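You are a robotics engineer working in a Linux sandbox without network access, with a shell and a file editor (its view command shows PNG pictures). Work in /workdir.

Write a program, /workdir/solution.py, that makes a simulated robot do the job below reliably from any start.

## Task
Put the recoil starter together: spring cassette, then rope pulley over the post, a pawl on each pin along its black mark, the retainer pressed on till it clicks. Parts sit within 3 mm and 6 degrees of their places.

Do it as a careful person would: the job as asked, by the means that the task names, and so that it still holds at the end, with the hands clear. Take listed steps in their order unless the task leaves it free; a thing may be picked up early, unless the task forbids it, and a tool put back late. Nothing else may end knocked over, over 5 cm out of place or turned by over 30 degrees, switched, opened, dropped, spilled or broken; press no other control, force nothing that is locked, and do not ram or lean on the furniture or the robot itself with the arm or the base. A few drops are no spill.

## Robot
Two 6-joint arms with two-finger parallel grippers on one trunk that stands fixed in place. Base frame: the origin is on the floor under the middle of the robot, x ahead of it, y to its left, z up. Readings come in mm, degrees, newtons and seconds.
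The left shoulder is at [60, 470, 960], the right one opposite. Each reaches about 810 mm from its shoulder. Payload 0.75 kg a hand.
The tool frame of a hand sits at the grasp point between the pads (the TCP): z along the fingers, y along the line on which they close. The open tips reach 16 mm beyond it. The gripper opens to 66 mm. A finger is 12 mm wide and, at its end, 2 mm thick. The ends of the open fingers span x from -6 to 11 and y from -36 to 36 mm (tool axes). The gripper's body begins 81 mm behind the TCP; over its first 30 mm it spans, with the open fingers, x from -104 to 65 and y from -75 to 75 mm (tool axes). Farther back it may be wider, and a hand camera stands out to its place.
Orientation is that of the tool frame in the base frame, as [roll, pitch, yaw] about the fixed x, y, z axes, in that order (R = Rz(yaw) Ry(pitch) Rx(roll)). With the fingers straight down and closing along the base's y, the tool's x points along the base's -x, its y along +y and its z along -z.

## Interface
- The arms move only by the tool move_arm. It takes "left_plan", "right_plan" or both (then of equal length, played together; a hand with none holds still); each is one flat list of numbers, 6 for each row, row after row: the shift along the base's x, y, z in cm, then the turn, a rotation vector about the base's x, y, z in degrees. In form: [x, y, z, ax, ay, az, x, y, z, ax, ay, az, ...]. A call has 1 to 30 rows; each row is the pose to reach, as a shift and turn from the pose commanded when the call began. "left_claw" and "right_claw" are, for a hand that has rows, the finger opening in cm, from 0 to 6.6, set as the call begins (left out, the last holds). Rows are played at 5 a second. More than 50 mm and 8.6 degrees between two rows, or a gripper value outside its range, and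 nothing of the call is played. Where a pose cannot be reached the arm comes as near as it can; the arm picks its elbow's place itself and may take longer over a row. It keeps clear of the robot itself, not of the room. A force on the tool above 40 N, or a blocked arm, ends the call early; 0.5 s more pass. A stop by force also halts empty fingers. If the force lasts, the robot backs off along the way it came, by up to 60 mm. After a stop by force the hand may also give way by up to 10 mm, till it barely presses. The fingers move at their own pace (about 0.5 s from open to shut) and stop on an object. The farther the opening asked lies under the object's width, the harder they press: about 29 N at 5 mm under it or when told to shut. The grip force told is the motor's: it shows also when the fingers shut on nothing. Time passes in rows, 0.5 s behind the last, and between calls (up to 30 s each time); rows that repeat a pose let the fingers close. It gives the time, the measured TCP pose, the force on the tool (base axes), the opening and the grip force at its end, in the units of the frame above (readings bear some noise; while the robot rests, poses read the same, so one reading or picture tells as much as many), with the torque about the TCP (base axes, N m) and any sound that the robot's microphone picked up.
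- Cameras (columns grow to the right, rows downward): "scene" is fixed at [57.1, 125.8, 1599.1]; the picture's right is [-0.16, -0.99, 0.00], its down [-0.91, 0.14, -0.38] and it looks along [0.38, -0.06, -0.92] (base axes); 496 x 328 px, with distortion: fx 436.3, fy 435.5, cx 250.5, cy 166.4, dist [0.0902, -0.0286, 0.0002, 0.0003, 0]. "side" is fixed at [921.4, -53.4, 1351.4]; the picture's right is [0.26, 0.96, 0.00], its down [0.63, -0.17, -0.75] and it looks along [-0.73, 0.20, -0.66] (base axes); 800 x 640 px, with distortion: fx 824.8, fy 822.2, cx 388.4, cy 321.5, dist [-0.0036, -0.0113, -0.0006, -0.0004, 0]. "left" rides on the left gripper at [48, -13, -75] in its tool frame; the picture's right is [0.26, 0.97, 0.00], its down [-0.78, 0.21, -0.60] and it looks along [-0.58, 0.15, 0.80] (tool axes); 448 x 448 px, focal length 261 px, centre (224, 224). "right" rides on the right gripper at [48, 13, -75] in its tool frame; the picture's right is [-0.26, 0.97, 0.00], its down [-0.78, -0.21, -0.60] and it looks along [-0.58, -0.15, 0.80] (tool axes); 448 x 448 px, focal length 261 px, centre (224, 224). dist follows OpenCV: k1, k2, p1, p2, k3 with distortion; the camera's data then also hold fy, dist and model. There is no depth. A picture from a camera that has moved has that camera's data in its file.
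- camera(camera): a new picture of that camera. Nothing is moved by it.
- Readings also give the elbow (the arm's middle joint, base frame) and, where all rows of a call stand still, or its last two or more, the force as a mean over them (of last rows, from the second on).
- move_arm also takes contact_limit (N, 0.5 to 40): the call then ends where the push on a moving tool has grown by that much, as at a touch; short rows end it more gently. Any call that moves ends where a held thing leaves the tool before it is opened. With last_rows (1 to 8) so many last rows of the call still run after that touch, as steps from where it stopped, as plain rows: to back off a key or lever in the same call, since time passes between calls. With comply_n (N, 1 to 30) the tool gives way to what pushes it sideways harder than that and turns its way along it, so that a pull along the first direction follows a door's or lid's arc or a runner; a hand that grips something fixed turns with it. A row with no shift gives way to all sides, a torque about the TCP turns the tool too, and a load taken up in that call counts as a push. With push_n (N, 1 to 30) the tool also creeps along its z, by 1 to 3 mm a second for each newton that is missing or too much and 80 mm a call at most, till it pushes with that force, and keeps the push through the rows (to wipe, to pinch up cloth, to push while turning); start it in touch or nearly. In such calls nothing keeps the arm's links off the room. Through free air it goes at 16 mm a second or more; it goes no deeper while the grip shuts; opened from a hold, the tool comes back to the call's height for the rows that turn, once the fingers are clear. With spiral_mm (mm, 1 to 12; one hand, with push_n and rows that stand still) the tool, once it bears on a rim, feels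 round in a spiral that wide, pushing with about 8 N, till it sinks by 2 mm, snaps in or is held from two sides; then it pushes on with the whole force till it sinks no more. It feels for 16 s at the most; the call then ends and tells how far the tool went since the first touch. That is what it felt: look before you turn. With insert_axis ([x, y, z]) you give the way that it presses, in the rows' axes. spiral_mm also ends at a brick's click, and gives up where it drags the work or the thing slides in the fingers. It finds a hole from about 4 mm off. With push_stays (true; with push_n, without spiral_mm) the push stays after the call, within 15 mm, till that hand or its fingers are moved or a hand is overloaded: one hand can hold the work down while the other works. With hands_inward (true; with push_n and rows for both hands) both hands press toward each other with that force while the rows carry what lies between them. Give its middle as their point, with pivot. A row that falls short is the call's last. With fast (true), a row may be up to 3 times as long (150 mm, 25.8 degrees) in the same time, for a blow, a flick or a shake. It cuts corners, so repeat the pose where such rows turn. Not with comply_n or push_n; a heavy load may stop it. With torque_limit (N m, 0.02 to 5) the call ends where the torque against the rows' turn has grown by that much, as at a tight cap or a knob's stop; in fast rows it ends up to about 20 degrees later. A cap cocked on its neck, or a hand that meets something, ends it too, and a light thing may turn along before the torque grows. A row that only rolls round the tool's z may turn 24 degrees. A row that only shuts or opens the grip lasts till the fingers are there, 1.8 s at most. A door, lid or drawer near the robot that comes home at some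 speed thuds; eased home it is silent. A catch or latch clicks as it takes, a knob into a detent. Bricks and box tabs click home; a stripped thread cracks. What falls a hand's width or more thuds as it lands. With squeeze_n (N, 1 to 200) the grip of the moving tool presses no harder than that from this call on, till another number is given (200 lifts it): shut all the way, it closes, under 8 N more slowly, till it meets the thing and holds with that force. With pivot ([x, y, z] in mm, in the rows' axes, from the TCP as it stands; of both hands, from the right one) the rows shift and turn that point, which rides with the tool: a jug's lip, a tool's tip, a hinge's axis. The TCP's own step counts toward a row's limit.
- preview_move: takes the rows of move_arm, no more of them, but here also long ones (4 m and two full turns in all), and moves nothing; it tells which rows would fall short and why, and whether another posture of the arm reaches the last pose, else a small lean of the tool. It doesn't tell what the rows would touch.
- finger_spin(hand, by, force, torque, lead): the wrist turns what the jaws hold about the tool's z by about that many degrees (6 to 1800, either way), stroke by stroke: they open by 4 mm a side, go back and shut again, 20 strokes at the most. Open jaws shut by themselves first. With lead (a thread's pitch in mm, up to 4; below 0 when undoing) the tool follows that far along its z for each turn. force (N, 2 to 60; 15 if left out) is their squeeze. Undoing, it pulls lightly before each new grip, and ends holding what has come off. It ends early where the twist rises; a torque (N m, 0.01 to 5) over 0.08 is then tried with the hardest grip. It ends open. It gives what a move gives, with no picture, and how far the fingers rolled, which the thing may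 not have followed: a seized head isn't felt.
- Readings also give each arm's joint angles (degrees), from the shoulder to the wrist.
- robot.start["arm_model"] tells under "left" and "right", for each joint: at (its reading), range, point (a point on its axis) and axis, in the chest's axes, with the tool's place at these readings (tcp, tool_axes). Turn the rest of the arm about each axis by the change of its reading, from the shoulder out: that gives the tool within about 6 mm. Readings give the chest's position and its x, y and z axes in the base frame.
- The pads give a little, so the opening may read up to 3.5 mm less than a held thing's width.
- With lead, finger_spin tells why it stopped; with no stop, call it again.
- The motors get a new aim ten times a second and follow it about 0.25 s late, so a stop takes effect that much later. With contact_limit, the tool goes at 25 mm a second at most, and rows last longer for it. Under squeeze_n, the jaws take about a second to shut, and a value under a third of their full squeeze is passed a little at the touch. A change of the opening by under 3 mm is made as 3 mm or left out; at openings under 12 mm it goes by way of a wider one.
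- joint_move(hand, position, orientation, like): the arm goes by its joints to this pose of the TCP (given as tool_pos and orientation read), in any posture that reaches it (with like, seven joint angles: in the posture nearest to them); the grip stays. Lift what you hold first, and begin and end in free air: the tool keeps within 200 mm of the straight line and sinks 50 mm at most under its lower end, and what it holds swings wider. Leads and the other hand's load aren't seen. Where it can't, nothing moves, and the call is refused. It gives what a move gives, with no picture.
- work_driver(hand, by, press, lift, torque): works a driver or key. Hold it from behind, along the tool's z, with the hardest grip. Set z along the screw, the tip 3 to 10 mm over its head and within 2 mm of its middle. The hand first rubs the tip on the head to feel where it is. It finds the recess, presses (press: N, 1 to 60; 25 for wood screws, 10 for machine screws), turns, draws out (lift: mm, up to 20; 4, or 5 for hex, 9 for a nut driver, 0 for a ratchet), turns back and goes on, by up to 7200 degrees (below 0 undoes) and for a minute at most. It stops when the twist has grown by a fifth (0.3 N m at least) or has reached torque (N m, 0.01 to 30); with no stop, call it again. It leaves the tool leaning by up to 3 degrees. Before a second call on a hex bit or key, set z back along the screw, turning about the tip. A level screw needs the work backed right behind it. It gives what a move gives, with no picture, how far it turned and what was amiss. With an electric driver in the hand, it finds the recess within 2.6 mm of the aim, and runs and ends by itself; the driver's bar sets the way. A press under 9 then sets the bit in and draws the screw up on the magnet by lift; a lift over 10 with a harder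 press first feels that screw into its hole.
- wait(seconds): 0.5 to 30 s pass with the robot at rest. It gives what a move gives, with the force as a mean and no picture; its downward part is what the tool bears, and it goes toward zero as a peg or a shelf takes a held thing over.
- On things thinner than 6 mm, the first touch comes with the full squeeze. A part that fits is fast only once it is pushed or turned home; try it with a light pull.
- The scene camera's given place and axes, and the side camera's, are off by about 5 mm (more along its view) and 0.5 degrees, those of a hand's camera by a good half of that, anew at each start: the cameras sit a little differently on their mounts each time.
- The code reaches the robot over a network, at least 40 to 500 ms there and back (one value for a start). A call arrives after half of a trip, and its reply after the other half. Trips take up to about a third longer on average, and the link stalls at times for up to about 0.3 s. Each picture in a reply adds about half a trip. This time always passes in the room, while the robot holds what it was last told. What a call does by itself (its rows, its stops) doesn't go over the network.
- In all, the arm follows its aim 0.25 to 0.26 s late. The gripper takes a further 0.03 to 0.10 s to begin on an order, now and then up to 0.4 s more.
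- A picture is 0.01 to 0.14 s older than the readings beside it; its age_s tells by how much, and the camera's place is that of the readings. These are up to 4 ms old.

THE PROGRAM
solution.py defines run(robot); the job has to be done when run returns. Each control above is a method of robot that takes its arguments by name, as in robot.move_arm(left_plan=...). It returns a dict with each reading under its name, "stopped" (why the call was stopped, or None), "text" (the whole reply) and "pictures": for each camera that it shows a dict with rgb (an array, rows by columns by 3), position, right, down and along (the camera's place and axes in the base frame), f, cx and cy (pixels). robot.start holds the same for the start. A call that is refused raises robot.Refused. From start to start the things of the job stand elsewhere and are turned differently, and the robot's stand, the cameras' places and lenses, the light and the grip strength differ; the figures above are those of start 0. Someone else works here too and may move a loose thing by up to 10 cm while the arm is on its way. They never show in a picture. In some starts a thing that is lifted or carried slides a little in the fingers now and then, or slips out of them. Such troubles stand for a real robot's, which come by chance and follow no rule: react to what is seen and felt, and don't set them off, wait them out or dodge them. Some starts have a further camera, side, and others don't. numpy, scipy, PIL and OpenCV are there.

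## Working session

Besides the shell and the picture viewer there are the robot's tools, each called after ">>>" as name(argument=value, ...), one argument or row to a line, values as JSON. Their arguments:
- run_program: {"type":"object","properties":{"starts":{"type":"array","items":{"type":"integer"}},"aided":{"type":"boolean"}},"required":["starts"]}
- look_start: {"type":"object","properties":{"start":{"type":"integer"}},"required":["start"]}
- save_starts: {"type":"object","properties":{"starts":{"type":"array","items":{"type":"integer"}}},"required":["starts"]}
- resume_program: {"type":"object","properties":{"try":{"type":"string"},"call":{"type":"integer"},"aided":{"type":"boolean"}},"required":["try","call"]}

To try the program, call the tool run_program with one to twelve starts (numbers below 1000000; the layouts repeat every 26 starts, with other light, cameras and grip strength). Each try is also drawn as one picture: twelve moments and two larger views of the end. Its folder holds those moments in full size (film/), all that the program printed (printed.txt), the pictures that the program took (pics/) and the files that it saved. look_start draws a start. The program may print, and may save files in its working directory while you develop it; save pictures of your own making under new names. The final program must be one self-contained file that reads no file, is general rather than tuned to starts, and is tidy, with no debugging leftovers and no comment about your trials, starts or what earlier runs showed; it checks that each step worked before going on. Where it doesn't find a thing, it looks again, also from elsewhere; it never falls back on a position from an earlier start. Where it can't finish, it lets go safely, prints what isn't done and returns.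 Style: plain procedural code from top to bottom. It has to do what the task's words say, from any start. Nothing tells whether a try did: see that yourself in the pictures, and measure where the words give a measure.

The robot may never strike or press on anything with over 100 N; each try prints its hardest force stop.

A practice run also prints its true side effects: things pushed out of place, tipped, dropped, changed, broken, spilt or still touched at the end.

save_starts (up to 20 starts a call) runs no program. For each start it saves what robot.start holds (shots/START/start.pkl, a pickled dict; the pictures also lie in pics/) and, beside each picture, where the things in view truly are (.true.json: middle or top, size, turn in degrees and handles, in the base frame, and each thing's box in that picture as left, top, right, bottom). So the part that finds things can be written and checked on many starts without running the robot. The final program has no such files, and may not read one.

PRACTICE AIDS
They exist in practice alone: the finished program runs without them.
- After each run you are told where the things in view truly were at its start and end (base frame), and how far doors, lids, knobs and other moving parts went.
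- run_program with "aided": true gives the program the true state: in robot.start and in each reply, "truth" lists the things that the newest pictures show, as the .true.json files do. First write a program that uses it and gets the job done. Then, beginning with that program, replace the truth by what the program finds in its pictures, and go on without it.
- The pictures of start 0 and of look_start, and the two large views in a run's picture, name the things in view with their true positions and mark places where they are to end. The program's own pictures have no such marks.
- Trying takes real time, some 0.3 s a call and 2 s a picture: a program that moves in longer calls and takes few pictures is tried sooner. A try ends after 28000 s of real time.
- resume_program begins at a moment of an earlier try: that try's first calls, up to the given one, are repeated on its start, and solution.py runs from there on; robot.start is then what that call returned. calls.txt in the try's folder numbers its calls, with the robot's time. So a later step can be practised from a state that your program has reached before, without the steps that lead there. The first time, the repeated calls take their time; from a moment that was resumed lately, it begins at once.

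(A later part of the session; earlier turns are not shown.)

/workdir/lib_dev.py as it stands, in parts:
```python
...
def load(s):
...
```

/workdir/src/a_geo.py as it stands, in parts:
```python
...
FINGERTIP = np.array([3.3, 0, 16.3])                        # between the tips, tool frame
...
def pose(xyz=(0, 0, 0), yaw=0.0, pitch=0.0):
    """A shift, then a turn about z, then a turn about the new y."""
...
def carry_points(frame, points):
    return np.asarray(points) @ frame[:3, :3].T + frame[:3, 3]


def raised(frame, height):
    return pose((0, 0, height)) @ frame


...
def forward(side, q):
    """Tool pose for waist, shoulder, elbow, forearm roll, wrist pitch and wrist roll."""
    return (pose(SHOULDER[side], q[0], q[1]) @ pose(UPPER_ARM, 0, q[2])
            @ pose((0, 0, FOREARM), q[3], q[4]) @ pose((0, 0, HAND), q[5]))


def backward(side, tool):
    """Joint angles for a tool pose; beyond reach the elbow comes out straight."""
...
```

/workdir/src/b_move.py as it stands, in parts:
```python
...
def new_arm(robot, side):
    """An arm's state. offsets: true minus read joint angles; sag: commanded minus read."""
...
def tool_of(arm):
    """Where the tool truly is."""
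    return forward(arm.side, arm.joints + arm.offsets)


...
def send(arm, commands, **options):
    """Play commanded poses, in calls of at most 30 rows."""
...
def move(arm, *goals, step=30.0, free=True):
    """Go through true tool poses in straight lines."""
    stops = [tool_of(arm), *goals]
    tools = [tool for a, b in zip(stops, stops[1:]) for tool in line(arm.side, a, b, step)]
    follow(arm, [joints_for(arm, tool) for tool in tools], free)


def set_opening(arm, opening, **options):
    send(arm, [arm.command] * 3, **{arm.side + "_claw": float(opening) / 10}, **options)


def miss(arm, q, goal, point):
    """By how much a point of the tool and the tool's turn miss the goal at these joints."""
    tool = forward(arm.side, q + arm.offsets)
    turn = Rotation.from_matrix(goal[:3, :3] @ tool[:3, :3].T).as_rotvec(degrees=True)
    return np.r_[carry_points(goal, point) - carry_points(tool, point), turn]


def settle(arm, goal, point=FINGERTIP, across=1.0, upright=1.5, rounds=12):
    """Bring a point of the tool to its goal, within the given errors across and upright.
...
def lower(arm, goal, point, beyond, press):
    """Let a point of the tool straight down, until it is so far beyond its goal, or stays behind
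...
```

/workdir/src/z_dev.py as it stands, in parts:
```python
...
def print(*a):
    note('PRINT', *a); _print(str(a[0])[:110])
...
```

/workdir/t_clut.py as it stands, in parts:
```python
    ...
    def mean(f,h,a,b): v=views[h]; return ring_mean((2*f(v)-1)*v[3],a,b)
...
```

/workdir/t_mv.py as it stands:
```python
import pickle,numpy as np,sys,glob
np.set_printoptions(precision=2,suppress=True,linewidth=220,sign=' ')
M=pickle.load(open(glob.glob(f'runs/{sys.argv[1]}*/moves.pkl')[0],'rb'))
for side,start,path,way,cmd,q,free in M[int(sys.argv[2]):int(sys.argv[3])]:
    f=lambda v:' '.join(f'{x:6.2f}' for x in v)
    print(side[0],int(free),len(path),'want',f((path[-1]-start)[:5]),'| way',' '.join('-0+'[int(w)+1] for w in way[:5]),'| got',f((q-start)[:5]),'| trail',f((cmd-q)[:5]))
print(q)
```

```bash
cd /workdir && python t_mv.py 019 0 130; grep -vE '^(mount| survey| clutter|view|  \[)' runs/019_start1/notes.txt | cut -c1-200 | head -150
```

```text
l 1 47 want  65.54 -61.89  39.01   8.69  42.10 | way + + - - - | got  66.27 -62.36  39.25   5.18  40.80 | trail  -0.01  -0.25   0.91   1.07  -1.43
r 1 39 want  53.99  46.52 -10.63  -0.51 -25.63 | way + + + - - | got  54.03  45.54  -8.76  -0.61 -26.56 | trail   0.53   0.91  -0.59  -0.70   0.33
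r 1 11 want  -2.89  -1.98   4.68  11.08 -25.55 | way - - + + - | got  -3.00  -1.32   3.69  12.07 -24.58 | trail   0.04  -1.14   0.41  -1.66  -1.20
r 1 10 want   0.14   4.05   0.94   0.15  -5.52 | way + + - + - | got   0.11   3.74   1.23   1.06  -5.22 | trail   0.67   0.57  -0.58  -1.98  -0.92
r 1 8 want  -0.05   3.07  -0.75  -0.21  -2.53 | way - + - + - | got  -0.08   3.04  -0.32   0.64  -2.34 | trail   0.10   0.61  -1.02  -2.27  -0.93
r 1 1 want   0.00   0.00   0.00  -0.42  -0.96 | way 0 0 0 - - | got  -0.02   0.07  -0.14   0.18  -0.49 | trail   0.43  -0.16  -0.53  -2.47  -1.28
r 1 1 want   0.00   0.00   0.00  -0.56  -0.28 | way 0 0 0 - - | got   0.00   0.01  -0.04  -0.01   0.03 | trail   0.40  -0.10  -0.63  -2.66  -1.32
r 1 1 want   0.00   0.00   0.00  -0.59  -0.25 | way 0 0 0 - - | got  -0.02  -0.01   0.03  -0.23  -0.10 | trail   0.43  -0.08  -0.70  -2.69  -1.28
r 0 3 want   0.00   0.13  -0.03   0.03  -0.10 | way 0 + 0 0 - | got   0.00   0.15  -0.00   0.00  -0.55 | trail   0.40   0.59  -0.70  -2.39  -0.74
r 1 12 want   0.00  -7.80   0.70  -2.03   6.92 | way 0 - - - + | got   0.06  -7.36   0.13  -2.23   6.84 | trail   0.34  -1.24  -0.45  -2.27  -1.10
r 1 12 want  16.28  15.87 -33.13 -10.51  15.36 | way + + - - + | got  16.36  15.84 -32.61 -11.33  14.36 | trail   0.62   0.18  -0.97  -1.58  -0.15
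r 1 6 want   1.38  -1.88   5.33   0.25  -3.00 | way + - + + - | got   1.39  -1.76   5.39  -0.49  -3.94 | trail   0.61  -1.34  -0.33  -1.22   0.19
r 1 1 want   0.00   0.00  -0.33   0.71   1.22 | way 0 0 - + + | got  -0.01  -0.09  -0.13   0.61   0.72 | trail   0.32  -0.55  -1.24  -1.57   0.12
r 1 6 want  -0.00   0.92   0.11   0.14  -0.78 | way 0 + + + - | got  -0.04   0.38   0.16  -0.28  -1.25 | trail   0.35   0.60  -0.59  -1.20   0.30
r 1 1 want   0.00   0.52   0.00   0.57   0.41 | way 0 + 0 + + | got   0.03   0.37   0.08   0.50  -0.13 | trail   0.28   0.75  -1.02  -1.39   0.55
r 1 1 want   0.00   0.00   0.00   0.00   0.57 | way 0 0 0 0 + | got  -0.01  -0.00  -0.03   0.05   0.71 | trail   0.32   0.06  -0.91  -1.53   0.09
r 1 2 want  -0.11   0.25  -0.33   0.18   0.21 | way - + - + + | got  -0.27   0.63  -0.32   0.40   0.31 | trail   0.17   0.37  -1.31  -1.65   0.07
r 1 1 want   0.00  -0.39   0.00   0.36  -0.10 | way 0 - 0 + - | got   0.02  -0.05   0.04   0.21   0.01 | trail   0.46  -1.37  -0.99  -1.36   0.02
r 1 1 want   0.00  -0.36   0.00   0.10  -0.15 | way 0 - 0 + - | got   0.01  -0.10  -0.04   0.37   0.24 | trail   0.46  -1.63  -0.91  -1.73  -0.31
r 1 1 want   0.00  -0.24   0.00  -0.31  -0.35 | way 0 - 0 - - | got  -0.01  -0.39  -0.14  -0.52  -0.11 | trail   0.49  -1.48  -0.82  -1.45  -0.32
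r 1 1 want   0.00   0.21   0.00   0.26  -0.11 | way 0 + 0 + - | got  -0.01   0.04  -0.07   0.04  -0.37 | trail   0.48   0.08  -0.89  -1.26   0.09
r 1 1 want   0.00   0.19   0.00   0.25   0.33 | way 0 + 0 + + | got   0.01  -0.04   0.12   0.32  -0.26 | trail   0.46   0.31  -1.07  -1.47   0.52
r 1 1 want   0.00   0.18   0.00  -0.11   0.46 | way 0 + 0 - + | got  -0.02   0.04  -0.05  -0.10   0.20 | trail   0.49   0.45  -0.90  -1.54   0.43
r 1 1 want   0.00   0.00   0.00   0.00   0.49 | way 0 0 0 0 + | got  -0.00  -0.03   0.03   0.19   0.61 | trail   0.47  -0.22  -0.99  -1.66   0.15
r 1 1 want   0.00   0.18   0.00  -0.13  -0.33 | way 0 + 0 - - | got   0.00   0.07  -0.10  -0.20  -0.29 | trail   0.47   0.55  -0.86  -1.45   0.18
r 1 1 want   0.00   0.00   0.00   0.07   0.22 | way 0 0 0 + + | got   0.02  -0.01   0.05   0.28   0.38 | trail   0.45  -0.14  -1.00  -1.61   0.05
r 1 1 want   0.00   0.00   0.00  -0.29  -0.23 | way 0 0 0 - - | got   0.01   0.00   0.00  -0.23  -0.01 | trail   0.46  -0.15  -0.96  -1.64  -0.07
r 1 1 want   0.00   0.00   0.00  -0.09  -0.22 | way 0 0 0 - - | got  -0.01  -0.06   0.13   0.01  -0.17 | trail   0.48  -0.09  -1.08  -1.71   0.01
r 1 1 want   0.00   0.00   0.00  -0.07  -0.19 | way 0 0 0 - - | got  -0.01   0.08  -0.19  -0.18   0.19 | trail   0.48  -0.23  -0.77  -1.53  -0.34
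r 1 3 want   0.17   0.33  -0.37  -0.44   0.06 | way + + - - + | got   0.31   0.48  -0.36  -0.56  -0.12 | trail   0.63   0.40  -1.32  -1.48   0.07
r 1 1 want   0.00   0.00   0.00  -0.37   0.00 | way 0 0 0 - 0 | got  -0.02   0.06  -0.18  -0.35  -0.37 | trail   0.36  -0.35  -0.78  -1.57   0.33
r 1 1 want   0.00   0.00   0.00   0.06   0.61 | way 0 0 0 + + | got   0.02  -0.04   0.14  -0.13   0.60 | trail   0.32  -0.26  -1.10  -1.27  -0.03
r 1 1 want   0.00   0.00   0.00   0.14  -0.16 | way 0 0 0 + - | got  -0.01   0.03  -0.10   0.01   0.07 | trail   0.34  -0.33  -0.86  -1.25  -0.26
r 1 1 want   0.00   0.00   0.00   0.16  -0.10 | way 0 0 0 + - | got  -0.00  -0.05   0.09   0.00  -0.15 | trail   0.34  -0.25  -1.06  -1.17  -0.08
r 1 1 want   0.00   0.00   0.00   0.17  -0.05 | way 0 0 0 + - | got   0.03   0.05  -0.14   0.11  -0.50 | trail   0.31  -0.35  -0.82  -1.21   0.34
r 1 1 want   0.00   0.00   0.00   0.00   0.61 | way 0 0 0 0 + | got  -0.02  -0.02   0.01   0.07   0.60 | trail   0.36  -0.28  -0.98  -1.36   0.09
r 0 3 want   0.00   0.31  -0.00   0.00  -0.31 | way 0 + 0 0 - | got  -0.02   0.29   0.05  -0.10  -0.15 | trail   0.36   0.42  -1.02  -1.19  -0.08
r 0 3 want   0.02   0.33  -0.07   0.10  -0.45 | way 0 + - + - | got   0.02   0.18  -0.04   0.23  -0.53 | trail   0.33   0.55  -1.35  -1.37   0.16
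r 0 3 want   0.00   0.46  -0.05  -0.12  -0.22 | way 0 + - - - | got  -0.02   0.32  -0.13   0.01  -0.39 | trail   0.35   0.54  -1.23  -1.48   0.25
r 0 3 want   0.02   0.46   0.06  -0.13  -0.12 | way 0 + + - - | got   0.01   0.39   0.16  -0.04  -0.05 | trail   0.35   0.48  -0.72  -1.44   0.01
r 1 6 want   0.00  -2.89  -0.08  -0.03   2.97 | way 0 - - 0 + | got  -0.01  -2.35  -0.47   0.04   3.32 | trail   0.34  -1.54  -0.92  -1.37  -0.27
r 1 11 want   6.02 -23.65  45.70  -0.90   2.01 | way + - + + + | got   5.86 -24.86  45.43  -0.98   2.24 | trail   0.79  -0.33   0.04  -1.17  -0.29
r 1 33 want   6.52   8.15 -12.14 -14.66   3.97 | way + + + - - | got   7.52   8.77 -12.28 -17.11   5.01 | trail  -0.21   0.46   0.19   1.13  -1.19
r 1 11 want  -1.12   4.28   0.18   1.66  -5.82 | way - + - - - | got  -1.09   4.39   0.03   0.10  -4.71 | trail  -0.83   0.35  -0.37   1.22  -1.68
r 1 8 want  -0.07   2.74  -0.29   1.10  -3.43 | way - + - - - | got  -0.10   2.62  -0.05   0.15  -3.12 | trail  -0.80   0.47  -0.61   1.24  -1.32
r 1 1 want   0.00   0.00   0.00   0.96  -0.65 | way 0 0 0 + - | got   0.01  -0.00  -0.01   0.23  -0.65 | trail  -0.51  -0.23  -0.25   1.49  -1.13
r 1 1 want   0.00   0.00   0.00   0.71   0.00 | way 0 0 0 + 0 | got  -0.00  -0.04   0.08  -0.02  -0.20 | trail  -0.49  -0.19  -0.34   1.80  -0.94
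r 1 1 want   0.00   0.00   0.00   0.73   0.12 | way 0 0 0 + + | got   0.00   0.02  -0.04   0.75  -0.01 | trail  -0.50  -0.26  -0.22   1.33  -1.00
r 0 3 want   0.00   0.25  -0.06  -0.04  -0.19 | way 0 + - 0 - | got  -0.02   0.04  -0.01  -0.07  -0.37 | trail  -0.48   0.68  -0.66   1.33  -0.90
r 0 3 want   0.02   0.40  -0.09   0.01   0.04 | way 0 + - 0 - | got   0.00   0.11   0.07  -0.05  -0.18 | trail  -0.49   0.75  -0.78   1.35  -0.86
r 1 12 want   0.00  -8.26   0.69   1.32   7.30 | way 0 - - + + | got   0.11  -8.00   0.07   1.37   7.51 | trail  -0.61  -1.20   0.01   1.30  -1.29
r 1 32 want -16.15  16.19 -32.73  17.50  -6.04 | way - + - + + | got -16.94  15.81 -31.00  20.25  -7.44 | trail  -0.01   0.58  -1.71  -1.42   0.23
r 1 5 want   1.05   0.79  -0.94  -3.65   0.01 | way + + - - + | got   0.81   0.98  -1.34  -1.47  -0.51 | trail   0.83   0.39  -1.32  -2.05  -0.09
r 1 1 want   0.00   0.00   0.00  -1.42   0.93 | way 0 0 0 - + | got   0.01   0.02  -0.07  -0.72   0.69 | trail   0.53  -0.33  -0.90  -1.45  -0.16
r 1 1 want   0.00   0.00   0.00  -0.71   0.33 | way 0 0 0 - + | got   0.04  -0.10   0.05  -0.49   0.12 | trail   0.50  -0.21  -1.02  -1.25  -0.10
r 1 1 want   0.00   0.00   0.00  -0.35   0.24 | way 0 0 0 - + | got   0.01   0.01  -0.04  -0.00   0.03 | trail   0.53  -0.32  -0.93  -1.46  -0.01
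r 1 1 want   0.00   0.00   0.00  -0.37   0.26 | way 0 0 0 - + | got  -0.00   0.05  -0.14  -0.00   0.09 | trail   0.53  -0.36  -0.83  -1.62   0.03
r 1 1 want   0.00   0.00   0.00  -0.37   0.33 | way 0 0 0 - + | got  -0.00  -0.05   0.13  -0.33  -0.09 | trail   0.54  -0.26  -1.10  -1.45   0.35
r 1 7 want   0.19   0.84   0.50  -0.62  -1.32 | way + + + - - | got   0.40   0.69   0.65  -0.60  -1.59 | trail   0.63   0.53  -0.76  -1.44   0.37
r 1 1 want   0.00   0.00   0.00  -0.74   0.18 | way 0 0 0 - + | got   0.01   0.04  -0.22  -0.28   0.78 | trail   0.32  -0.21  -0.89  -1.88  -0.40
r 1 1 want   0.00   0.00   0.00  -0.51  -0.28 | way 0 0 0 - - | got  -0.01  -0.09   0.16  -0.26  -0.48 | trail   0.34  -0.08  -1.27  -1.86   0.16
r 1 1 want   0.00   0.00   0.00  -0.20   0.00 | way 0 0 0 - 0 | got  -0.00   0.01  -0.07   0.00   0.06 | trail   0.33  -0.18  -1.04  -1.91  -0.01
r 1 1 want   0.00   0.18   0.00  -0.20  -0.11 | way 0 + 0 - - | got   0.02   0.22  -0.13  -0.21  -0.19 | trail   0.31   0.49  -0.98  -1.78   0.13
r 1 1 want   0.00   0.00   0.00   0.00   0.25 | way 0 0 0 0 + | got  -0.00   0.02  -0.07   0.00   0.04 | trail   0.33  -0.24  -1.04  -1.74   0.28
r 1 1 want   0.00   0.00   0.00  -0.05   0.29 | way 0 0 0 - + | got  -0.01   0.01  -0.03   0.00   0.03 | trail   0.34  -0.22  -1.08  -1.84   0.42
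r 1 1 want   0.00   0.00   0.00   0.00   0.31 | way 0 0 0 0 + | got   0.00  -0.06  -0.26  -0.04   0.82 | trail   0.33  -0.15  -0.85  -1.72  -0.25
r 1 1 want   0.00   0.20   0.00   0.00  -0.26 | way 0 + 0 0 - | got  -0.01   0.17   0.11  -0.00  -0.28 | trail   0.34   0.52  -1.22  -1.76   0.08
r 1 1 want   0.00   0.00   0.00   0.00  -0.11 | way 0 0 0 0 - | got  -0.02   0.07  -0.11   0.02  -0.05 | trail   0.35  -0.25  -1.00  -1.78   0.01
r 0 3 want   0.00   0.31  -0.00   0.01  -0.31 | way 0 + 0 0 - | got   0.01   0.32  -0.18  -0.12  -0.34 | trail   0.32   0.51  -0.93  -1.64   0.08
r 0 3 want  -0.01   0.30   0.17   0.13  -0.27 | way 0 + + + - | got   0.01   0.31   0.03  -0.01  -0.34 | trail   0.32   0.51  -0.62  -1.57   0.12
r 0 3 want  -0.01   0.30   0.13   0.14  -0.22 | way 0 + + + - | got  -0.01   0.13   0.25   0.01  -0.49 | trail   0.33   0.69  -0.89  -1.57   0.30
r 0 3 want  -0.00   0.49  -0.15   0.14  -0.03 | way 0 + - + - | got  -0.01   0.62  -0.47  -0.11   0.04 | trail   0.34   0.39  -1.15  -1.46  -0.03
r 0 3 want   0.01   0.01   0.30   0.25  -0.19 | way 0 + + + - | got  -0.00   0.19  -0.12  -0.25   0.21 | trail   0.34   0.33  -0.34  -1.20  -0.36
r 1 6 want   0.00  -2.91  -0.08  -0.03   2.99 | way 0 - - 0 + | got  -0.00  -2.29  -0.69  -0.36   3.27 | trail   0.33  -1.50  -0.85  -1.43  -0.25
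r 1 6 want  -0.71   0.97  -0.51   5.72  -5.21 | way - + - + - | got  -0.73   0.89  -0.87   5.26  -4.53 | trail   0.05  -0.02  -0.50  -1.25  -0.75
r 1 8 want  -0.18   1.90  -0.38   1.84  -1.43 | way - + - + - | got  -0.19   1.63  -0.08   1.64  -1.34 | trail   0.06   0.25  -0.79  -1.32  -0.43
r 1 6 want  -0.03   1.20   0.05   0.39  -1.34 | way 0 + + + - | got  -0.04   1.33   0.03   0.80  -0.87 | trail   0.37   0.12  -0.08  -1.86  -0.84
r 1 1 want   0.00   0.00  -0.35  -0.43   0.00 | way 0 0 - - 0 | got   0.03   0.06  -0.66  -0.14   0.46 | trail   0.34  -0.64  -0.47  -2.00  -1.02
r 1 1 want   0.00   0.00   0.00  -0.45  -0.06 | way 0 0 0 - - | got  -0.03  -0.11   0.19   0.08  -0.38 | trail   0.39  -0.47  -0.31  -2.36  -0.25
r 1 1 want   0.00   0.00   0.30  -0.33  -0.34 | way 0 0 + - - | got   0.11   0.09   0.48  -0.47  -0.57 | trail   0.25  -0.67   0.05  -1.89  -0.20
r 1 1 want   0.00   0.00  -0.42  -0.32   0.49 | way 0 0 - - + | got  -0.01  -0.17  -0.29  -0.63   0.71 | trail   0.37  -0.41  -0.77  -1.67  -0.57
r 1 1 want   0.00   0.00   0.00   0.33  -0.21 | way 0 0 0 + - | got  -0.00   0.10  -0.28   0.06   0.42 | trail   0.36  -0.68  -0.14  -1.48  -1.06
r 1 1 want   0.00   0.00   0.32   0.31  -0.82 | way 0 0 + + - | got   0.01   0.02  -0.01  -0.05  -0.33 | trail   0.35  -0.59   0.25  -1.28  -1.18
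r 1 3 want  -0.18  -0.21   0.76   0.87  -0.81 | way - - + + - | got  -0.13  -0.09   0.95   1.08  -1.04 | trail   0.01  -1.40   0.06  -1.71  -0.65
r 1 1 want   0.00  -0.20   0.00  -0.39   0.00 | way 0 - 0 - 0 | got  -0.02  -0.03   0.01   0.10   0.15 | trail   0.33  -1.57  -0.30  -2.17  -0.94
r 1 1 want   0.00  -0.18   0.00  -0.39  -0.14 | way 0 - 0 - - | got   0.02  -0.15  -0.08  -0.11  -0.22 | trail   0.29  -1.61  -0.21  -2.16  -0.72
r 1 1 want   0.00   0.00   0.00  -0.38   0.15 | way 0 0 0 - + | got  -0.02  -0.05   0.14  -0.47  -0.33 | trail   0.33  -0.85  -0.43  -1.90  -0.28
r 1 1 want   0.00   0.00   0.00   0.21   0.33 | way 0 0 0 + + | got   0.03   0.02  -0.07   0.04   0.19 | trail   0.29  -0.93  -0.22  -1.68  -0.43
r 1 1 want   0.00   0.00   0.00   0.06   0.23 | way 0 0 0 + + | got  -0.01  -0.02   0.04   0.01  -0.02 | trail   0.32  -0.89  -0.33  -1.74  -0.27
r 1 1 want   0.00   0.00   0.00   0.08   0.21 | way 0 0 0 + + | got  -0.03   0.01  -0.05   0.15   0.07 | trail   0.34  -0.92  -0.24  -1.83  -0.27
r 1 1 want   0.00   0.00   0.00   0.06   0.21 | way 0 0 0 + + | got   0.01  -0.02   0.04  -0.00  -0.02 | trail   0.30  -0.89  -0.33  -1.73  -0.13
r 1 1 want   0.00   0.00   0.00   0.00   0.19 | way 0 0 0 0 + | got   0.00   0.00   0.00   0.00   0.00 | trail   0.31  -0.91  -0.29  -1.82  -0.07
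r 1 1 want   0.00   0.00   0.00   0.00   0.19 | way 0 0 0 0 + | got   0.04  -0.03   0.15  -0.43   0.65 | trail   0.27  -0.88  -0.44  -1.39  -0.65
r 1 1 want   0.00   0.00   0.00   0.32  -0.67 | way 0 0 0 + - | got  -0.04  -0.04  -0.01   0.23  -0.13 | trail   0.35  -0.87  -0.28  -1.69  -0.91
r 1 1 want   0.00   0.00   0.00   0.25  -0.47 | way 0 0 0 + - | got   0.02   0.02  -0.13  -0.10  -0.33 | trail   0.30  -0.93  -0.16  -1.39  -0.72
r 1 1 want   0.00   0.00   0.00   0.26   0.00 | way 0 0 0 + 0 | got   0.02   0.02   0.01  -0.00  -0.35 | trail   0.29  -0.92  -0.30  -1.33  -0.30
r 1 5 want   0.00  -2.27   0.06  -0.27   2.19 | way 0 - + - + | got   0.02  -2.33   0.31  -0.12   1.59 | trail   0.29  -1.55  -0.19  -1.74  -0.05
r 1 15 want  -2.07 -19.71  36.54  -8.05  12.62 | way - + + + - | got  -2.21 -20.78  36.50  -8.56  12.39 | trail   0.15   0.91  -0.15  -1.04  -0.17
r 1 9 want  -0.66  -3.53   9.12   1.79 -29.35 | way - + + + - | got  -0.66  -3.46   9.17   2.42 -29.32 | trail   0.16   0.85  -0.20  -1.98  -0.35
r 1 11 want  -0.03   5.41  -0.19  -0.39  -5.36 | way 0 + - + - | got  -0.03   5.41  -0.11   0.90  -5.48 | trail   0.46   0.84  -0.98  -2.89  -0.21
r 1 7 want  -0.09   2.97  -0.47  -1.08  -2.47 | way - + - + - | got  -0.19   2.85  -0.12   0.36  -2.53 | trail   0.26   0.97  -1.34  -3.55  -0.22
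r 1 1 want   0.00   0.00   0.00  -0.85  -0.51 | way 0 0 0 - - | got   0.01   0.03  -0.06  -0.59  -0.38 | trail   0.54   0.24  -0.93  -3.05  -0.38
r 0 3 want   0.00   0.29  -0.05   0.02  -0.23 | way 0 + - 0 - | got  -0.03   0.46  -0.28   0.97  -0.16 | trail   0.58   0.80  -1.11  -3.79  -0.38
r 1 12 want   0.00  -8.70   0.54  -0.78   8.15 | way 0 - - - + | got   0.07  -8.40   0.31  -1.40   7.97 | trail   0.48  -0.73  -1.11  -2.28  -0.12
r 1 10 want   5.14  20.51 -43.33   1.18  23.12 | way + + - + + | got   5.30  20.79 -43.13   0.32  23.00 | trail   0.70   0.39  -1.31  -1.69  -0.11
r 1 3 want   0.18  -0.57   2.09  -0.12  -2.80 | way + - + - - | got   0.13   0.01   1.38  -0.87  -2.54 | trail   0.74  -1.59   0.10  -1.56  -0.44
r 1 1 want   0.00  -0.26   0.00   0.88   0.51 | way 0 - 0 + + | got   0.04  -0.24  -0.09  -0.01   0.34 | trail   0.41  -1.60  -0.16  -1.01  -0.12
r 1 1 want   0.00   0.00   0.00   0.77   0.28 | way 0 0 0 + + | got  -0.03  -0.09   0.14   0.53   0.09 | trail   0.47  -0.81  -0.39  -1.31  -0.03
r 1 7 want   0.04   0.68   0.79   0.26  -1.73 | way 0 + + + - | got   0.02   0.08   1.19   0.25  -1.65 | trail   0.46   0.39  -0.30  -1.44  -0.22
r 1 1 want   0.00   0.42   0.00   0.08  -0.53 | way 0 + 0 + - | got  -0.01   0.45   0.05  -0.02  -0.70 | trail   0.46   0.37  -0.70  -1.34  -0.01
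r 1 1 want   0.00   0.00   0.00   0.15   0.07 | way 0 0 0 + + | got   0.01   0.02  -0.07  -0.04  -0.07 | trail   0.43  -0.36  -0.59  -1.21   0.04
r 1 1 want   0.00   0.00   0.00   0.14   0.22 | way 0 0 0 + + | got  -0.02   0.06  -0.13   0.36   0.61 | trail   0.47  -0.39  -0.52  -1.55  -0.44
r 1 1 want   0.00   0.00   0.00  -0.16  -0.23 | way 0 0 0 - - | got   0.03  -0.02   0.06   0.05  -0.65 | trail   0.41  -0.31  -0.71  -1.73   0.21
r 1 1 want   0.00   0.00   0.00  -0.32   0.33 | way 0 0 0 - + | got  -0.01   0.02  -0.03  -0.13   0.40 | trail   0.45  -0.35  -0.63  -1.79  -0.11
r 1 1 want   0.00   0.00   0.00  -0.16   0.00 | way 0 0 0 - 0 | got   0.00   0.00   0.00   0.00   0.00 | trail   0.44  -0.33  -0.65  -1.83  -0.07
r 1 1 want   0.00   0.00   0.00  -0.16   0.00 | way 0 0 0 - 0 | got   0.00   0.00   0.00   0.00   0.00 | trail   0.44  -0.33  -0.65  -1.90  -0.07
r 1 1 want   0.00   0.00   0.00  -0.16   0.00 | way 0 0 0 - 0 | got   0.00   0.00   0.00   0.00   0.00 | trail   0.44  -0.33  -0.65  -1.96  -0.07
r 1 1 want   0.00   0.00   0.00  -0.16   0.00 | way 0 0 0 - 0 | got  -0.00  -0.03   0.09  -0.38  -0.27 | trail   0.45  -0.31  -0.74  -1.64   0.21
r 1 1 want   0.00   0.00   0.00   0.24   0.13 | way 0 0 0 + + | got   0.01   0.00  -0.00  -0.05   0.00 | trail   0.43  -0.33  -0.65  -1.38   0.06
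r 1 1 want   0.00   0.00   0.00   0.25   0.13 | way 0 0 0 + + | got   0.00   0.00   0.00   0.00   0.00 | trail   0.44  -0.33  -0.65  -1.31   0.11
r 1 1 want   0.00   0.00   0.00   0.25   0.13 | way 0 0 0 + + | got   0.01  -0.02  -0.01   0.04   0.53 | trail   0.44  -0.31  -0.64  -1.24  -0.37
r 1 4 want  -0.35  -0.04   0.05   1.40  -0.50 | way - - + + - | got  -0.21   0.01  -0.07   1.33  -0.06 | trail   0.01  -1.08  -0.18  -1.30  -0.57
r 1 1 want   0.00   0.00   0.00  -0.43  -0.31 | way 0 0 0 - - | got  -0.01   0.01   0.01  -0.33  -0.65 | trail   0.32  -0.40  -0.55  -1.55   0.03
r 1 1 want   0.00   0.00   0.00   0.00   0.30 | way 0 0 0 0 + | got  -0.01  -0.05   0.07  -0.02   0.57 | trail   0.32  -0.34  -0.61  -1.42  -0.44
r 1 1 want   0.00   0.00   0.00   0.00  -0.34 | way 0 0 0 0 - | got   0.03   0.03  -0.08   0.01  -0.55 | trail   0.28  -0.41  -0.46  -1.45  -0.07
r 1 1 want   0.00   0.00   0.00  -0.10   0.30 | way 0 0 0 - + | got  -0.02   0.00   0.03  -0.01   0.17 | trail   0.33  -0.39  -0.56  -1.57  -0.06
r 0 3 want   0.00   0.30   0.03   0.01  -0.32 | way 0 + 0 0 - | got  -0.01   0.08   0.28  -0.03  -0.76 | trail   0.32   0.54  -0.78  -1.42   0.29
r 0 3 want   0.01   0.52  -0.23   0.06   0.12 | way 0 + - + - | got  -0.01   0.54  -0.27  -0.08   0.43 | trail   0.33   0.30  -0.85  -1.28  -0.45
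r 0 3 want   0.02   0.29   0.05   0.15  -0.63 | way 0 + + + - | got  -0.04   0.24   0.36   0.37  -0.77 | trail   0.37   0.37  -0.50  -1.64   0.00
r 0 3 want   0.06   0.36  -0.31  -0.20  -0.17 | way + + - - - | got   0.08   0.19  -0.29  -0.36   0.09 | trail   0.59   0.49  -0.90  -1.36  -0.40
[47.46 54.33 60.29  0.47 46.06 -4.7 ]
INSTALL pawl call 180
  sight pawl [ 490. -172.] 1.0 [ 495.84 -164.51  698.65] -107.43
PLAN pawl 2.83 right tilt 15 w 10.5 seat [17.  0.] [ 32.23  48.3   84.26  10.48  31.99 -37.33]
  over 1.0 [-0.05 -0.45 -0.07 -0.17  0.02  0.1 ] 0.3
  over 1.0 [ 0.51  0.41  0.42 -0.31  0.    0.03] 0.71
    z -0.07 [ 0.56  0.69 -0.05] [-5.6, -3.7, 3.9] 42.0
  grip at [-0.56 -0.69  0.05 -0.49  0.34 -0.1 ]
  width 10.8
  held 0.98 [-0.1  -0.57  0.46 -0.52 -0.1   0.46] loose 0.98 [ 0.27 -0.68  0.82 -0.49 -0.54  0.35]
  held 0.98 [-0.17 -0.56  0.29 -0.52 -0.13  0.62] loose 1.0 [-0.03 -0.61  0.42 -0.63 -0.37  0.54]
  housing q 0.93 [ -3.62 -17.18  -1.96  -0.15  -0.03  -0.26]
  pulley q 0.9 [ 0.08  0.37 -0.2  -0.13 -0.09 -0.02]
  held 0.95 [-0.26 -0.49  0.24 -0.28 -0.02  0.51] loose 1.0 [ 0.11 -0.58  0.59 -0.18 -0.48  0.39]
  housing q 0.93 [ 0.46  0.31  0.3  -0.    0.03 -0.05]
  pulley q 0.85 [ 0.01 -0.05 -0.1  -0.06  0.12 -0.03]
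  lined [ 0.58 -0.19 -0.94  0.01  0.2  -0.14]
  held 0.95 [-0.17 -0.51  0.36 -0.2   0.28  0.61] loose 0.97 [ 0.02 -0.57  0.58 -0.17  0.2   0.62]
  housing q 0.94 [ 0.01 -0.13 -0.25 -0.06 -0.04 -0.02]
  pulley q 0.87 [-0.04  0.06  0.04 -0.01  0.03  0.02]
  lined [ 0.05  0.8  -1.5  -0.18 -0.16 -0.3 ]
  held 0.98 [-0.15 -0.47  0.3  -0.18  0.12  0.46] loose 0.97 [-0.05 -0.55  0.47 -0.36  0.33  0.65]
  housing q 0.93 [ 0.12  0.    0.29 -0.03 -0.04 -0.07]
  pulley q 0.82 [-0.01 -0.09 -0.02 -0.13  0.08  0.02]
  lined [ 0.01 -0.09  1.31  0.4   0.12  0.16]
    z 8.19 [-0.11 -0.91  7.91] [-7.2, -8.6, 3.7] 10.8
    z 5.19 [0.15 0.84 6.66] [-7.2, -9.3, 3.3] 10.8
    z 2.19 [0.93 1.48 4.32] [-6.8, -7.9, 2.3] 10.8
    z -0.81 [-0.49 -0.29 -0.7 ] [-3.7, -4.1, 2.6] 10.8
  LOWERED pawl -0.7
  housing q 0.95 [ 0.89  1.01 -0.22  0.02  0.01  0.01]
  pulley q 0.82 [ 1.14  0.74  0.3   0.08  0.21 -0.73]
  CHECK pawl 0.97 [-0.75 -0.22 -1.25 -0.54  0.29 -1.52]
  MARK -1.0
INSTALL pawl call 239
  sight pawl [ 308. -104.] 1.0 [307.52 -99.1  697.99] -48.44
PLAN pawl 3.65 right tilt 15 w 10.5 seat [-17.   0.] [ 62.08  46.32  88.81 -18.2   50.85 133.6 ]
  over 1.0 [ 1.09 -0.19 -0.12 -0.24  0.2  -0.03] -0.41
  over 0.91 [ 0.38 -0.07  0.33 -0.08  0.01 -0.01] -0.08
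    z 0.0 [0.85 1.65 1.39] [-2.6, -4.1, 3.4] 42.0
    z -1.39 [0.68 1.33 0.2 ] [-2.7, -3.6, 3.9] 42.0
  grip at [-0.68 -1.33 -0.2  -0.68  0.22 -0.22]
  width 10.8
  held 0.96 [ 0.84  0.26  0.72 -0.13 -0.14 -1.49] loose 0.96 [ 0.06  0.54  1.55 -0.27  0.37 -1.55]
  held 0.98 [ 0.76  0.28  0.66 -0.15 -0.06 -1.51] loose 0.98 [ 0.11  0.52  1.33 -0.15  0.33 -1.53]
  housing q 0.95 [-0.32 -0.15  0.19 -0.06  0.11 -0.09]
  pawl on pin 0.92 [-0.23 -0.28 -0.23 -0.48  0.28 -0.24]
  pulley q 0.81 [-0.24  0.05 -0.02 -0.01 -0.02  0.  ]
  by pawl [-2.84]
  held 0.91 [ 0.81  0.3   0.6  -0.05  0.02 -1.58] loose 0.91 [ 0.29  0.5   1.15  0.02  0.37 -1.61]
  housing q 0.94 [0.04 0.13 0.02 0.   0.08 0.03]
  pawl on pin 0.92 [-0.09  0.04 -0.02 -0.33  0.26  0.08]
  pulley q 0.78 [ 0.01 -0.06 -0.28 -0.06 -0.22  3.61]
  by pawl [-3.7]
  lined [-0.09 -0.16  0.07  0.53  0.09  0.23]
    z 9.43 [ 1.1   0.75 10.39] [-4.3, -3.5, 2.7] 10.8
    z 6.43 [1.02 0.73 7.18] [-0.1, -0.5, 3.3] 10.8
    z 3.43 [0.98 0.53 4.77] [0.3, 0.5, 2.4] 10.8
    z 0.43 [1.45 0.33 0.77] [-9.3, -10.3, 3.5] 10.8
    z -0.84 [ 1.42 -0.82 -0.82] [-6.1, -7.5, 4.2] 10.8
  LOWERED pawl -0.82
  housing q 0.92 [-1.11 -0.88  0.23 -0.05 -0.05 -0.12]
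  pawl on pin 0.91 [ 0.35  2.12  0.14 -0.28  0.08 -2.46]
  pulley q 0.75 [-1.48  0.25  0.34  0.01  0.02  1.66]
  by pawl [-3.03]
  CHECK pawl 0.9 [ 1.31 -1.27 -1.25 -1.78  0.33  1.65]
  MARK 0.69
  MARK 2.94
  OFF MARK 2.94
  housing q 0.89 [ 0.01 -0.44 -0.21  0.03  0.05  0.06]
  pawl on pin 0.93 [-0.16 -0.    0.01 -0.25  0.23  0.06]
  pawl on pin 0.94 [ 0.31  0.21 -0.32 -0.14 -0.1   0.06]
  pulley q 0.71 [-0.04 -0.37 -0.14  0.16  0.    3.45]
  by pawl [-2.43  0.95]
  housing q 0.94 [ 0.07 -0.01 -0.07  0.11  0.02  0.04]
  pawl on pin 0.92 [-0.1   0.02  0.02 -0.31  0.25 -0.07]
  pawl on pin 0.97 [ 0.08 -0.1   0.02 -0.13 -0.12 -0.06]
  pulley q 0.66 [-0.2   0.66  0.29 -0.3  -0.12  0.38]
  by pawl [-4.84  4.11]
  housing q 0.92 [0.86 0.06 0.33 0.02 0.11 0.24]
  pawl on pin 0.94 [-0.07 -0.21  0.04 -0.13  0.19  0.06]
  pawl on pin 0.96 [ 0.04  0.14  0.18 -0.28 -0.16  0.17]
  pulley q 0.63 [ 0.21 -0.32 -0.28 -0.52 -0.2  -0.23]
  by pawl [-3.86  4.26]
  pinch at [-1.07 -0.85 -0.44  0.43 -0.35  0.11]
  housing q 0.91 [ 1.49 -1.18  0.    0.    0.09  0.81]
  pawl on pin 0.92 [ 0.25 -0.12 -0.03 -0.27  0.19 -0.02]
  pawl on pin 0.94 [ 0.58  0.47 -0.17 -0.16 -0.14  2.13]
  pulley q 0.7 [ 0.24 -0.56 -0.08 -0.02  0.06  0.68]
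  by pawl [-2.01  3.09]
INSTALL retainer call 323
  sight retainer [ 410. -146.] 0.91 [ 414.96 -143.15  698.09] -0.0
PLAN retainer 1.96 right tilt 15 w 20.5 seat [0. 0.] [ 42.35  40.58 100.6   -0.65  20.84  -2.16]
  over 0.82 [ 0.5   0.06 -0.39 -0.44  0.46  0.  ] -0.59
  over 0.8 [ 0.38 -0.57  0.97 -0.58  0.05 -0.  ] 0.38
    z 0.0 [-0.73  1.65 -0.49] [-6.0, -5.3, 4.0] 45.8
  grip at [ 0.73 -1.65  0.49 -0.63 -0.22 -0.34]
  width 20.3
  held 0.78 [-1.24 -0.52  0.84 -0.17 -0.1  -0.  ] loose 0.78 [-1.72 -0.78  1.23 -1.04  2.13  0.01]
  held 0.61 [-0.41  0.12 -0.08 -0.3   0.92  0.  ] loose 0.63 [-1.7  -0.88  1.18 -1.52  2.28  0.  ]
  housing q 0.92 [-0.28 -0.22 -0.53 -0.04  0.04 -0.04]
  pawl on pin 0.82 [ 0.1   0.04 -0.09 -0.35  0.03  0.18]
  pawl on pin 0.0 [0. 0. 0. 0. 0. 0.]
  pulley q 0.78 [ 0.07  0.29  0.13  0.01  0.11 -0.  ]
  by pawl [-3.24]
  held 0.66 [-0.49 -0.29  0.19 -1.18  0.64  0.  ] loose 0.75 [-1.79 -0.89  1.26 -1.36  2.43  0.  ]
  housing q 0.94 [ 0.15  0.31  0.33 -0.02  0.06 -0.  ]
  pawl on pin 0.97 [ 0.01 -0.58 -0.06 -0.12  0.09  1.99]
  pawl on pin 0.0 [0. 0. 0. 0. 0. 0.]
  pulley q 0.63 [-0.08  0.08  0.07  0.01 -0.06 -0.  ]
  by pawl [0.23]
  lined [0.91 1.66 0.79 1.06 0.39 0.  ]
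  held 0.61 [-0.52 -0.1   0.09 -0.7   0.94 -0.  ] loose 0.67 [-1.72 -0.87  1.19 -1.46  2.3   0.  ]
  housing q 0.93 [-0.07  0.02 -0.03 -0.01  0.08 -0.08]
  pawl on pin 0.85 [-0.15 -0.02  0.   -0.05  0.04  0.02]
  pawl on pin 0.0 [0. 0. 0. 0. 0. 0.]
  pulley q 0.66 [ 0.06 -0.07 -0.13  0.01  0.07 -0.  ]
  by pawl [-0.21]
  lined [-0.13 -0.44  0.15 -0.28 -0.13  0.  ]
    z 8.35 [1.03 0.91 9.67] [0.8, 0.8, 2.5] 20.3
    z 5.35 [-0.1  -0.73  5.07] [-7.4, -8.9, 2.4] 20.3
    z 2.35 [-0.6  -0.38  1.27] [0.0, 0.1, 2.3] 20.3
    z -0.65 [-0.01  0.01  0.83] [-6.7, -8.2, 3.0] 20.3
    z -3.65 [1.5  1.49 0.74] [-2.0, -2.6, 7.2] 20.3
    z -6.65 [1.6  1.59 0.54] [-11.1, -11.3, 8.7] 20.3
  LOWERED retainer 0.54
   HEARD 369 460.8 ['heard: snap']
  push 18 [ 7.14  7.42 -1.3   1.76 -1.21 -0.34] heard: snap
  housing q 0.94 [-7.46 14.49 -0.01 -0.06 -0.03  0.02]
  pawl on pin 0.97 [ 0.41 -0.34 -0.02  0.    0.02 -0.59]
  pawl on pin 0.6 [  0.16   0.04  -0.04  -0.05   0.12 -11.83]
  pulley q 0.72 [ 0.31 -0.64 -0.39  0.2   0.05  0.  ]
  by pawl [3.94]
  CHECK retainer 0.76 [-0.45 -0.28  0.57 -0.65  1.17 -0.  ]
PRINT The starter is assembled.
real 502.33 cpu 7.5
```

```bash
cd /workdir && ls runs/*/moves.pkl; python t_mv.py 019 128 160; cat > t_fr.py <<'E'
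import pickle,numpy as np,glob
np.set_printoptions(precision=2,suppress=True,linewidth=220,sign=' ')
F0=np.array([0.30,0.70,0.35,0.05,0,0.1])
def ev(F,span,gain,learn,top):
    res=[[] for _ in range(6)]
    for f in glob.glob('runs/*/moves.pkl'):
        st={}
        for side,start,path,way,cmd,q,free in pickle.load(open(f,'rb')):
            sag,fr=st.setdefault(side,(np.zeros(6),F.copy()))
            if not free: continue
            trail=cmd-q; s=(way!=0)*(trail-sag-way*fr)
            trav=np.abs(path[-1]-start).max()
            if trav<8:
                for j in range(6):
                    if way[j] and (q-start)[j]*way[j]>0.12: res[j].append(s[j])
            s=s*gain
            share=np.clip(trav/span,0,1) if learn else 1
            sag+=s*(1+share)/2
            fr[:]=np.clip(fr+way*s*(1-share)/2,0,top*F)
    return np.array([np.sqrt(np.mean(np.square(r))) for r in res]),[len(r) for r in res]
g=np.array([1,1,1,.4,.4,.4])
print(ev(F0,10,g,0,2))
for F in (F0,np.array([.3,.9,.35,.1,.1,.1]),np.array([.3,1.0,.3,.15,.15,.1])):
  for learn in (0,1):
    for g in (np.array([1,1,1,.4,.4,.4]),np.array([.7,.7,.7,.6,.6,.6]),np.array([.5,.5,.5,.25,.25,.25])):
        print(F,learn,g,ev(F,10,g,learn,1.5)[0])
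E
python t_fr.py
```

```text
runs/019_start1/moves.pkl
r 0 3 want   0.02   0.29   0.05   0.15  -0.63 | way 0 + + + - | got  -0.04   0.24   0.36   0.37  -0.77 | trail   0.37   0.37  -0.50  -1.64   0.00
r 0 3 want   0.06   0.36  -0.31  -0.20  -0.17 | way + + - - - | got   0.08   0.19  -0.29  -0.36   0.09 | trail   0.59   0.49  -0.90  -1.36  -0.40
r 0 3 want  -0.02   0.49  -0.02   0.17  -0.56 | way 0 + 0 + - | got  -0.02   0.04   0.06   0.08  -0.70 | trail   0.31   0.76  -0.61  -1.33  -0.00
r 0 3 want   0.00   0.76  -0.09   0.10  -0.17 | way 0 + - + - | got  -0.00   0.05  -0.06   0.00   0.01 | trail   0.31   1.03  -0.91  -1.31  -0.32
r 1 6 want  -0.00  -2.53  -0.17  -0.12   2.69 | way 0 - - - + | got  -0.01  -0.31  -0.15   0.18   0.66 | trail   0.31  -3.30  -0.90  -1.82   1.88
r 1 43 want -66.57 -59.40  32.34  -2.95  47.08 | way - + - - + | got -66.47 -61.64  34.75  -3.51  45.38 | trail  -0.10   0.34  -3.31  -1.09   2.37
[-18.86  -6.42  93.62  -2.89  88.26 -15.47]
(array([ 0.13,  0.5 ,  0.32,  0.54,  0.44,  0.63]), [11, 26, 18, 48, 60, 46])
[ 0.3   0.7   0.35  0.05  0.    0.1 ] 0 [ 1.   1.   1.   0.4  0.4  0.4] [ 0.13  0.5   0.32  0.54  0.44  0.63]
[ 0.3   0.7   0.35  0.05  0.    0.1 ] 0 [ 0.7  0.7  0.7  0.6  0.6  0.6] [ 0.19  0.5   0.29  0.43  0.42  0.52]
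[ 0.3   0.7   0.35  0.05  0.    0.1 ] 0 [ 0.5   0.5   0.5   0.25  0.25  0.25] [ 0.24  0.5   0.29  0.67  0.47  0.73]
[ 0.3   0.7   0.35  0.05  0.    0.1 ] 1 [ 1.   1.   1.   0.4  0.4  0.4] [ 0.16  0.47  0.29  0.57  0.43  0.64]
[ 0.3   0.7   0.35  0.05  0.    0.1 ] 1 [ 0.7  0.7  0.7  0.6  0.6  0.6] [ 0.19  0.44  0.29  0.43  0.4   0.52]
[ 0.3   0.7   0.35  0.05  0.    0.1 ] 1 [ 0.5   0.5   0.5   0.25  0.25  0.25] [ 0.23  0.43  0.3   0.71  0.48  0.75]
[ 0.3   0.9   0.35  0.1   0.1   0.1 ] 0 [ 1.   1.   1.   0.4  0.4  0.4] [ 0.13  0.46  0.32  0.54  0.45  0.63]
[ 0.3   0.9   0.35  0.1   0.1   0.1 ] 0 [ 0.7  0.7  0.7  0.6  0.6  0.6] [ 0.19  0.44  0.29  0.43  0.44  0.52]
[ 0.3   0.9   0.35  0.1   0.1   0.1 ] 0 [ 0.5   0.5   0.5   0.25  0.25  0.25] [ 0.24  0.43  0.29  0.66  0.47  0.73]
[ 0.3   0.9   0.35  0.1   0.1   0.1 ] 1 [ 1.   1.   1.   0.4  0.4  0.4] [ 0.16  0.46  0.29  0.55  0.44  0.64]
[ 0.3   0.9   0.35  0.1   0.1   0.1 ] 1 [ 0.7  0.7  0.7  0.6  0.6  0.6] [ 0.19  0.43  0.29  0.42  0.41  0.52]
[ 0.3   0.9   0.35  0.1   0.1   0.1 ] 1 [ 0.5   0.5   0.5   0.25  0.25  0.25] [ 0.23  0.42  0.3   0.7   0.48  0.75]
[ 0.3   1.    0.3   0.15  0.15  0.1 ] 0 [ 1.   1.   1.   0.4  0.4  0.4] [ 0.13  0.47  0.32  0.53  0.46  0.63]
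[ 0.3   1.    0.3   0.15  0.15  0.1 ] 0 [ 0.7  0.7  0.7  0.6  0.6  0.6] [ 0.19  0.43  0.29  0.43  0.46  0.52]
[ 0.3   1.    0.3   0.15  0.15  0.1 ] 0 [ 0.5   0.5   0.5   0.25  0.25  0.25] [ 0.24  0.42  0.3   0.66  0.48  0.73]
[ 0.3   1.    0.3   0.15  0.15  0.1 ] 1 [ 1.   1.   1.   0.4  0.4  0.4] [ 0.16  0.46  0.28  0.55  0.46  0.64]
[ 0.3   1.    0.3   0.15  0.15  0.1 ] 1 [ 0.7  0.7  0.7  0.6  0.6  0.6] [ 0.19  0.43  0.28  0.42  0.43  0.52]
[ 0.3   1.    0.3   0.15  0.15  0.1 ] 1 [ 0.5   0.5   0.5   0.25  0.25  0.25] [ 0.23  0.43  0.3   0.69  0.5   0.75]
```

```bash
cd /workdir && grep -A8 '^1 \[' summary.txt | cut -c1-220; cat > src/x_exp4.py <<'E'

BENCH_HEIGHT = 702.0
def prepare(raw): return SimpleNamespace(camera=np.eye(4))
def note(*a): pass
note.moves = []
def run(robot):
    np.set_printoptions(precision=2, suppress=True, linewidth=200)
    out = open('exp.txt', 'w')
    f = lambda v: ' '.join(f'{x:6.2f}' for x in v)
    arm = new_arm(robot, 'right')
    goal = pose((560, -130, 790), 34, 165)
    move(arm, raised(goal, 150)); move(arm, goal); settle(arm, goal)
    def step(dq, rows=1, tag=''):
        q0, p0 = arm.joints, tool_of(arm)
        c = backward('right', arm.command)
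        send(arm, [forward('right', c + np.array(dq) * (k + 1) / rows) for k in range(rows)])
        out.write(f"{tag} {rows} cmd {f(dq)} | got {f(arm.joints - q0)} | xyz {f(carry_points(tool_of(arm), FINGERTIP) - carry_points(p0, FINGERTIP))} | J {arm.reply['right_joint angles']} F {arm.reply['right_force']}\n"); out.flush()
    for rows in (1, 3):
        for k in range(8): step((0, 0.3, 0, 0, 0, 0), rows, 'sh')
        for k in range(12): step((0, -0.3, 0, 0, 0, 0), rows, 'sh')
    for j in (4, 3, 2, 0):
        for s in (1, -1):
            for k in range(8): step(np.eye(6)[j] * 0.15 * s, 1, 'j%d' % j)
    set_opening(arm, 0)
    goal = pose((560, -200, 699), 30, 160) @ pose(-FINGERTIP)
    move(arm, raised(goal, 60)); move(arm, raised(goal, 8), step=8)
    out.write('h %.2f\n' % lower(arm, goal, FINGERTIP, 15, 5))
    KP = np.array([43, 265, 227, 10, 37, 10.4])
    here = tool_of(arm)
    lever = np.array([miss(arm, arm.joints + u, here, FINGERTIP)[2] for u in np.eye(6)])
    per_n = lever * 57.3 ** 2 / 1000 / KP
    out.write('per N ' + f(per_n * 10) + '\n')
    for k in range(6): step(per_n * 4, 3, 'push')
    for k in range(7): step(-per_n * 4, 3, 'pull')
    move(arm, raised(goal, 100))
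E
cat src/a_geo.py src/b_move.py src/x_exp4.py > solution.py
```

```text
1 ['scene', 'right', 'left', 'side'] L [393.1, 140.9, 971.2] [179.1, -0.9, 179.8] R [381.0, -169.0, 960.6] [-179.1, -0.9, -179.8] chest [-0.0, 0.1, 960.3] scene [ 104.6 -199.3 1587.4] (328, 496, 3) 430
     starter housing [491.0, -20.0, 729.0] [128.0, 159.0, 55.0] -82.0 [702.0, 757.0]
     spring cassette [531.0, 141.0, 707.0] [56.0, 53.0, 10.0] 132.0 [702.0, 712.0]
     rope pulley [427.0, 139.0, 718.0] [78.0, 78.0, 32.0] 180.0 [702.0, 734.0]
     starter pawl [506.0, -179.0, 706.0] [12.0, 27.0, 9.0] 163.0 [702.0, 711.0]
     starter pawl [326.0, -109.0, 706.0] [12.0, 27.0, 9.0] -139.0 [702.0, 711.0]
     retainer [427.0, -149.0, 709.0] [42.0, 40.0, 14.0] 8.0 [702.0, 716.0]
    other: [('fuel bottle cap', [700.0, 150.0], 896.0), ('fuel bottle', [700.0, 150.0], 892.0), ('hose clips carton', [665.0, -155.0], 772.0), ('funnel', [720.0, 10.0], 802.0)]
2 ['scene', 'right', 'left', 'side'] L [369.3, 195.0, 978.4] [179.1, -1.0, 179.9] R [449.8, -722.8, 927.9] [178.9, -1.6, 179.7] chest [0.1, -0.0, 959.8] scene [ 387.  -465.6 1830. ] (328, 496, 3) 438
```

```bash
cd /workdir && sed -i 's/(560, -130, 790), 34/(590, -240, 820), 25/; s/(560, -200, 699), 30/(590, -250, 699), 24/' src/x_exp4.py && cat src/a_geo.py src/b_move.py src/x_exp4.py > solution.py
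```

```text
(no output)
```

>>> run_program(
  starts=[1],
)

```text
start 1: the program ran to its end; ended at 120 s after 127 calls; force stops 0; side effects: none; picture: runs/020_start1/film.png
truly, at the start (base frame, mm): starter housing middle [491.0, -20.0, 729.0], turned -82.0 degrees; spring cassette middle [531.0, 141.0, 707.0], turned 132.0 degrees; rope pulley middle [427.0, 139.0, 718.0], turned 180.0 degrees; starter pawl middle [506.0, -179.0, 706.0], turned 163.0 degrees; starter pawl middle [326.0, -109.0, 706.0], turned -139.0 degrees; retainer middle [427.0, -149.0, 709.0], turned 8.0 degrees; fuel bottle cap middle [700.0, 150.0, 886.0], turned -90.0 degrees; fuel bottle middle [700.0, 150.0, 797.0], turned -90.0 degrees; hose clips carton middle [665.0, -155.0, 737.0], turned -76.0 degrees; funnel middle [720.0, 10.0, 752.0], turned -90.0 degrees
truly, at the end (base frame, mm): starter housing middle [491.0, -20.0, 729.0], turned -82.0 degrees; spring cassette middle [531.0, 141.0, 707.0], turned 132.0 degrees; rope pulley middle [427.0, 139.0, 718.0], turned 180.0 degrees; starter pawl middle [506.0, -179.0, 706.0], turned 163.0 degrees; starter pawl middle [326.0, -109.0, 706.0], turned -139.0 degrees; retainer middle [427.0, -149.0, 709.0], turned 8.0 degrees; hose clips carton middle [665.0, -155.0, 737.0], turned -76.0 degrees; funnel middle [720.0, 10.0, 752.0], turned -90.0 degrees; fuel bottle cap middle [700.0, 150.0, 886.0], turned -90.0 degrees; measuring jug middle [930.0, -120.0, 774.0], turned 10.0 degrees; fuel bottle middle [700.0, 150.0, 797.0], turned -90.0 degrees
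```

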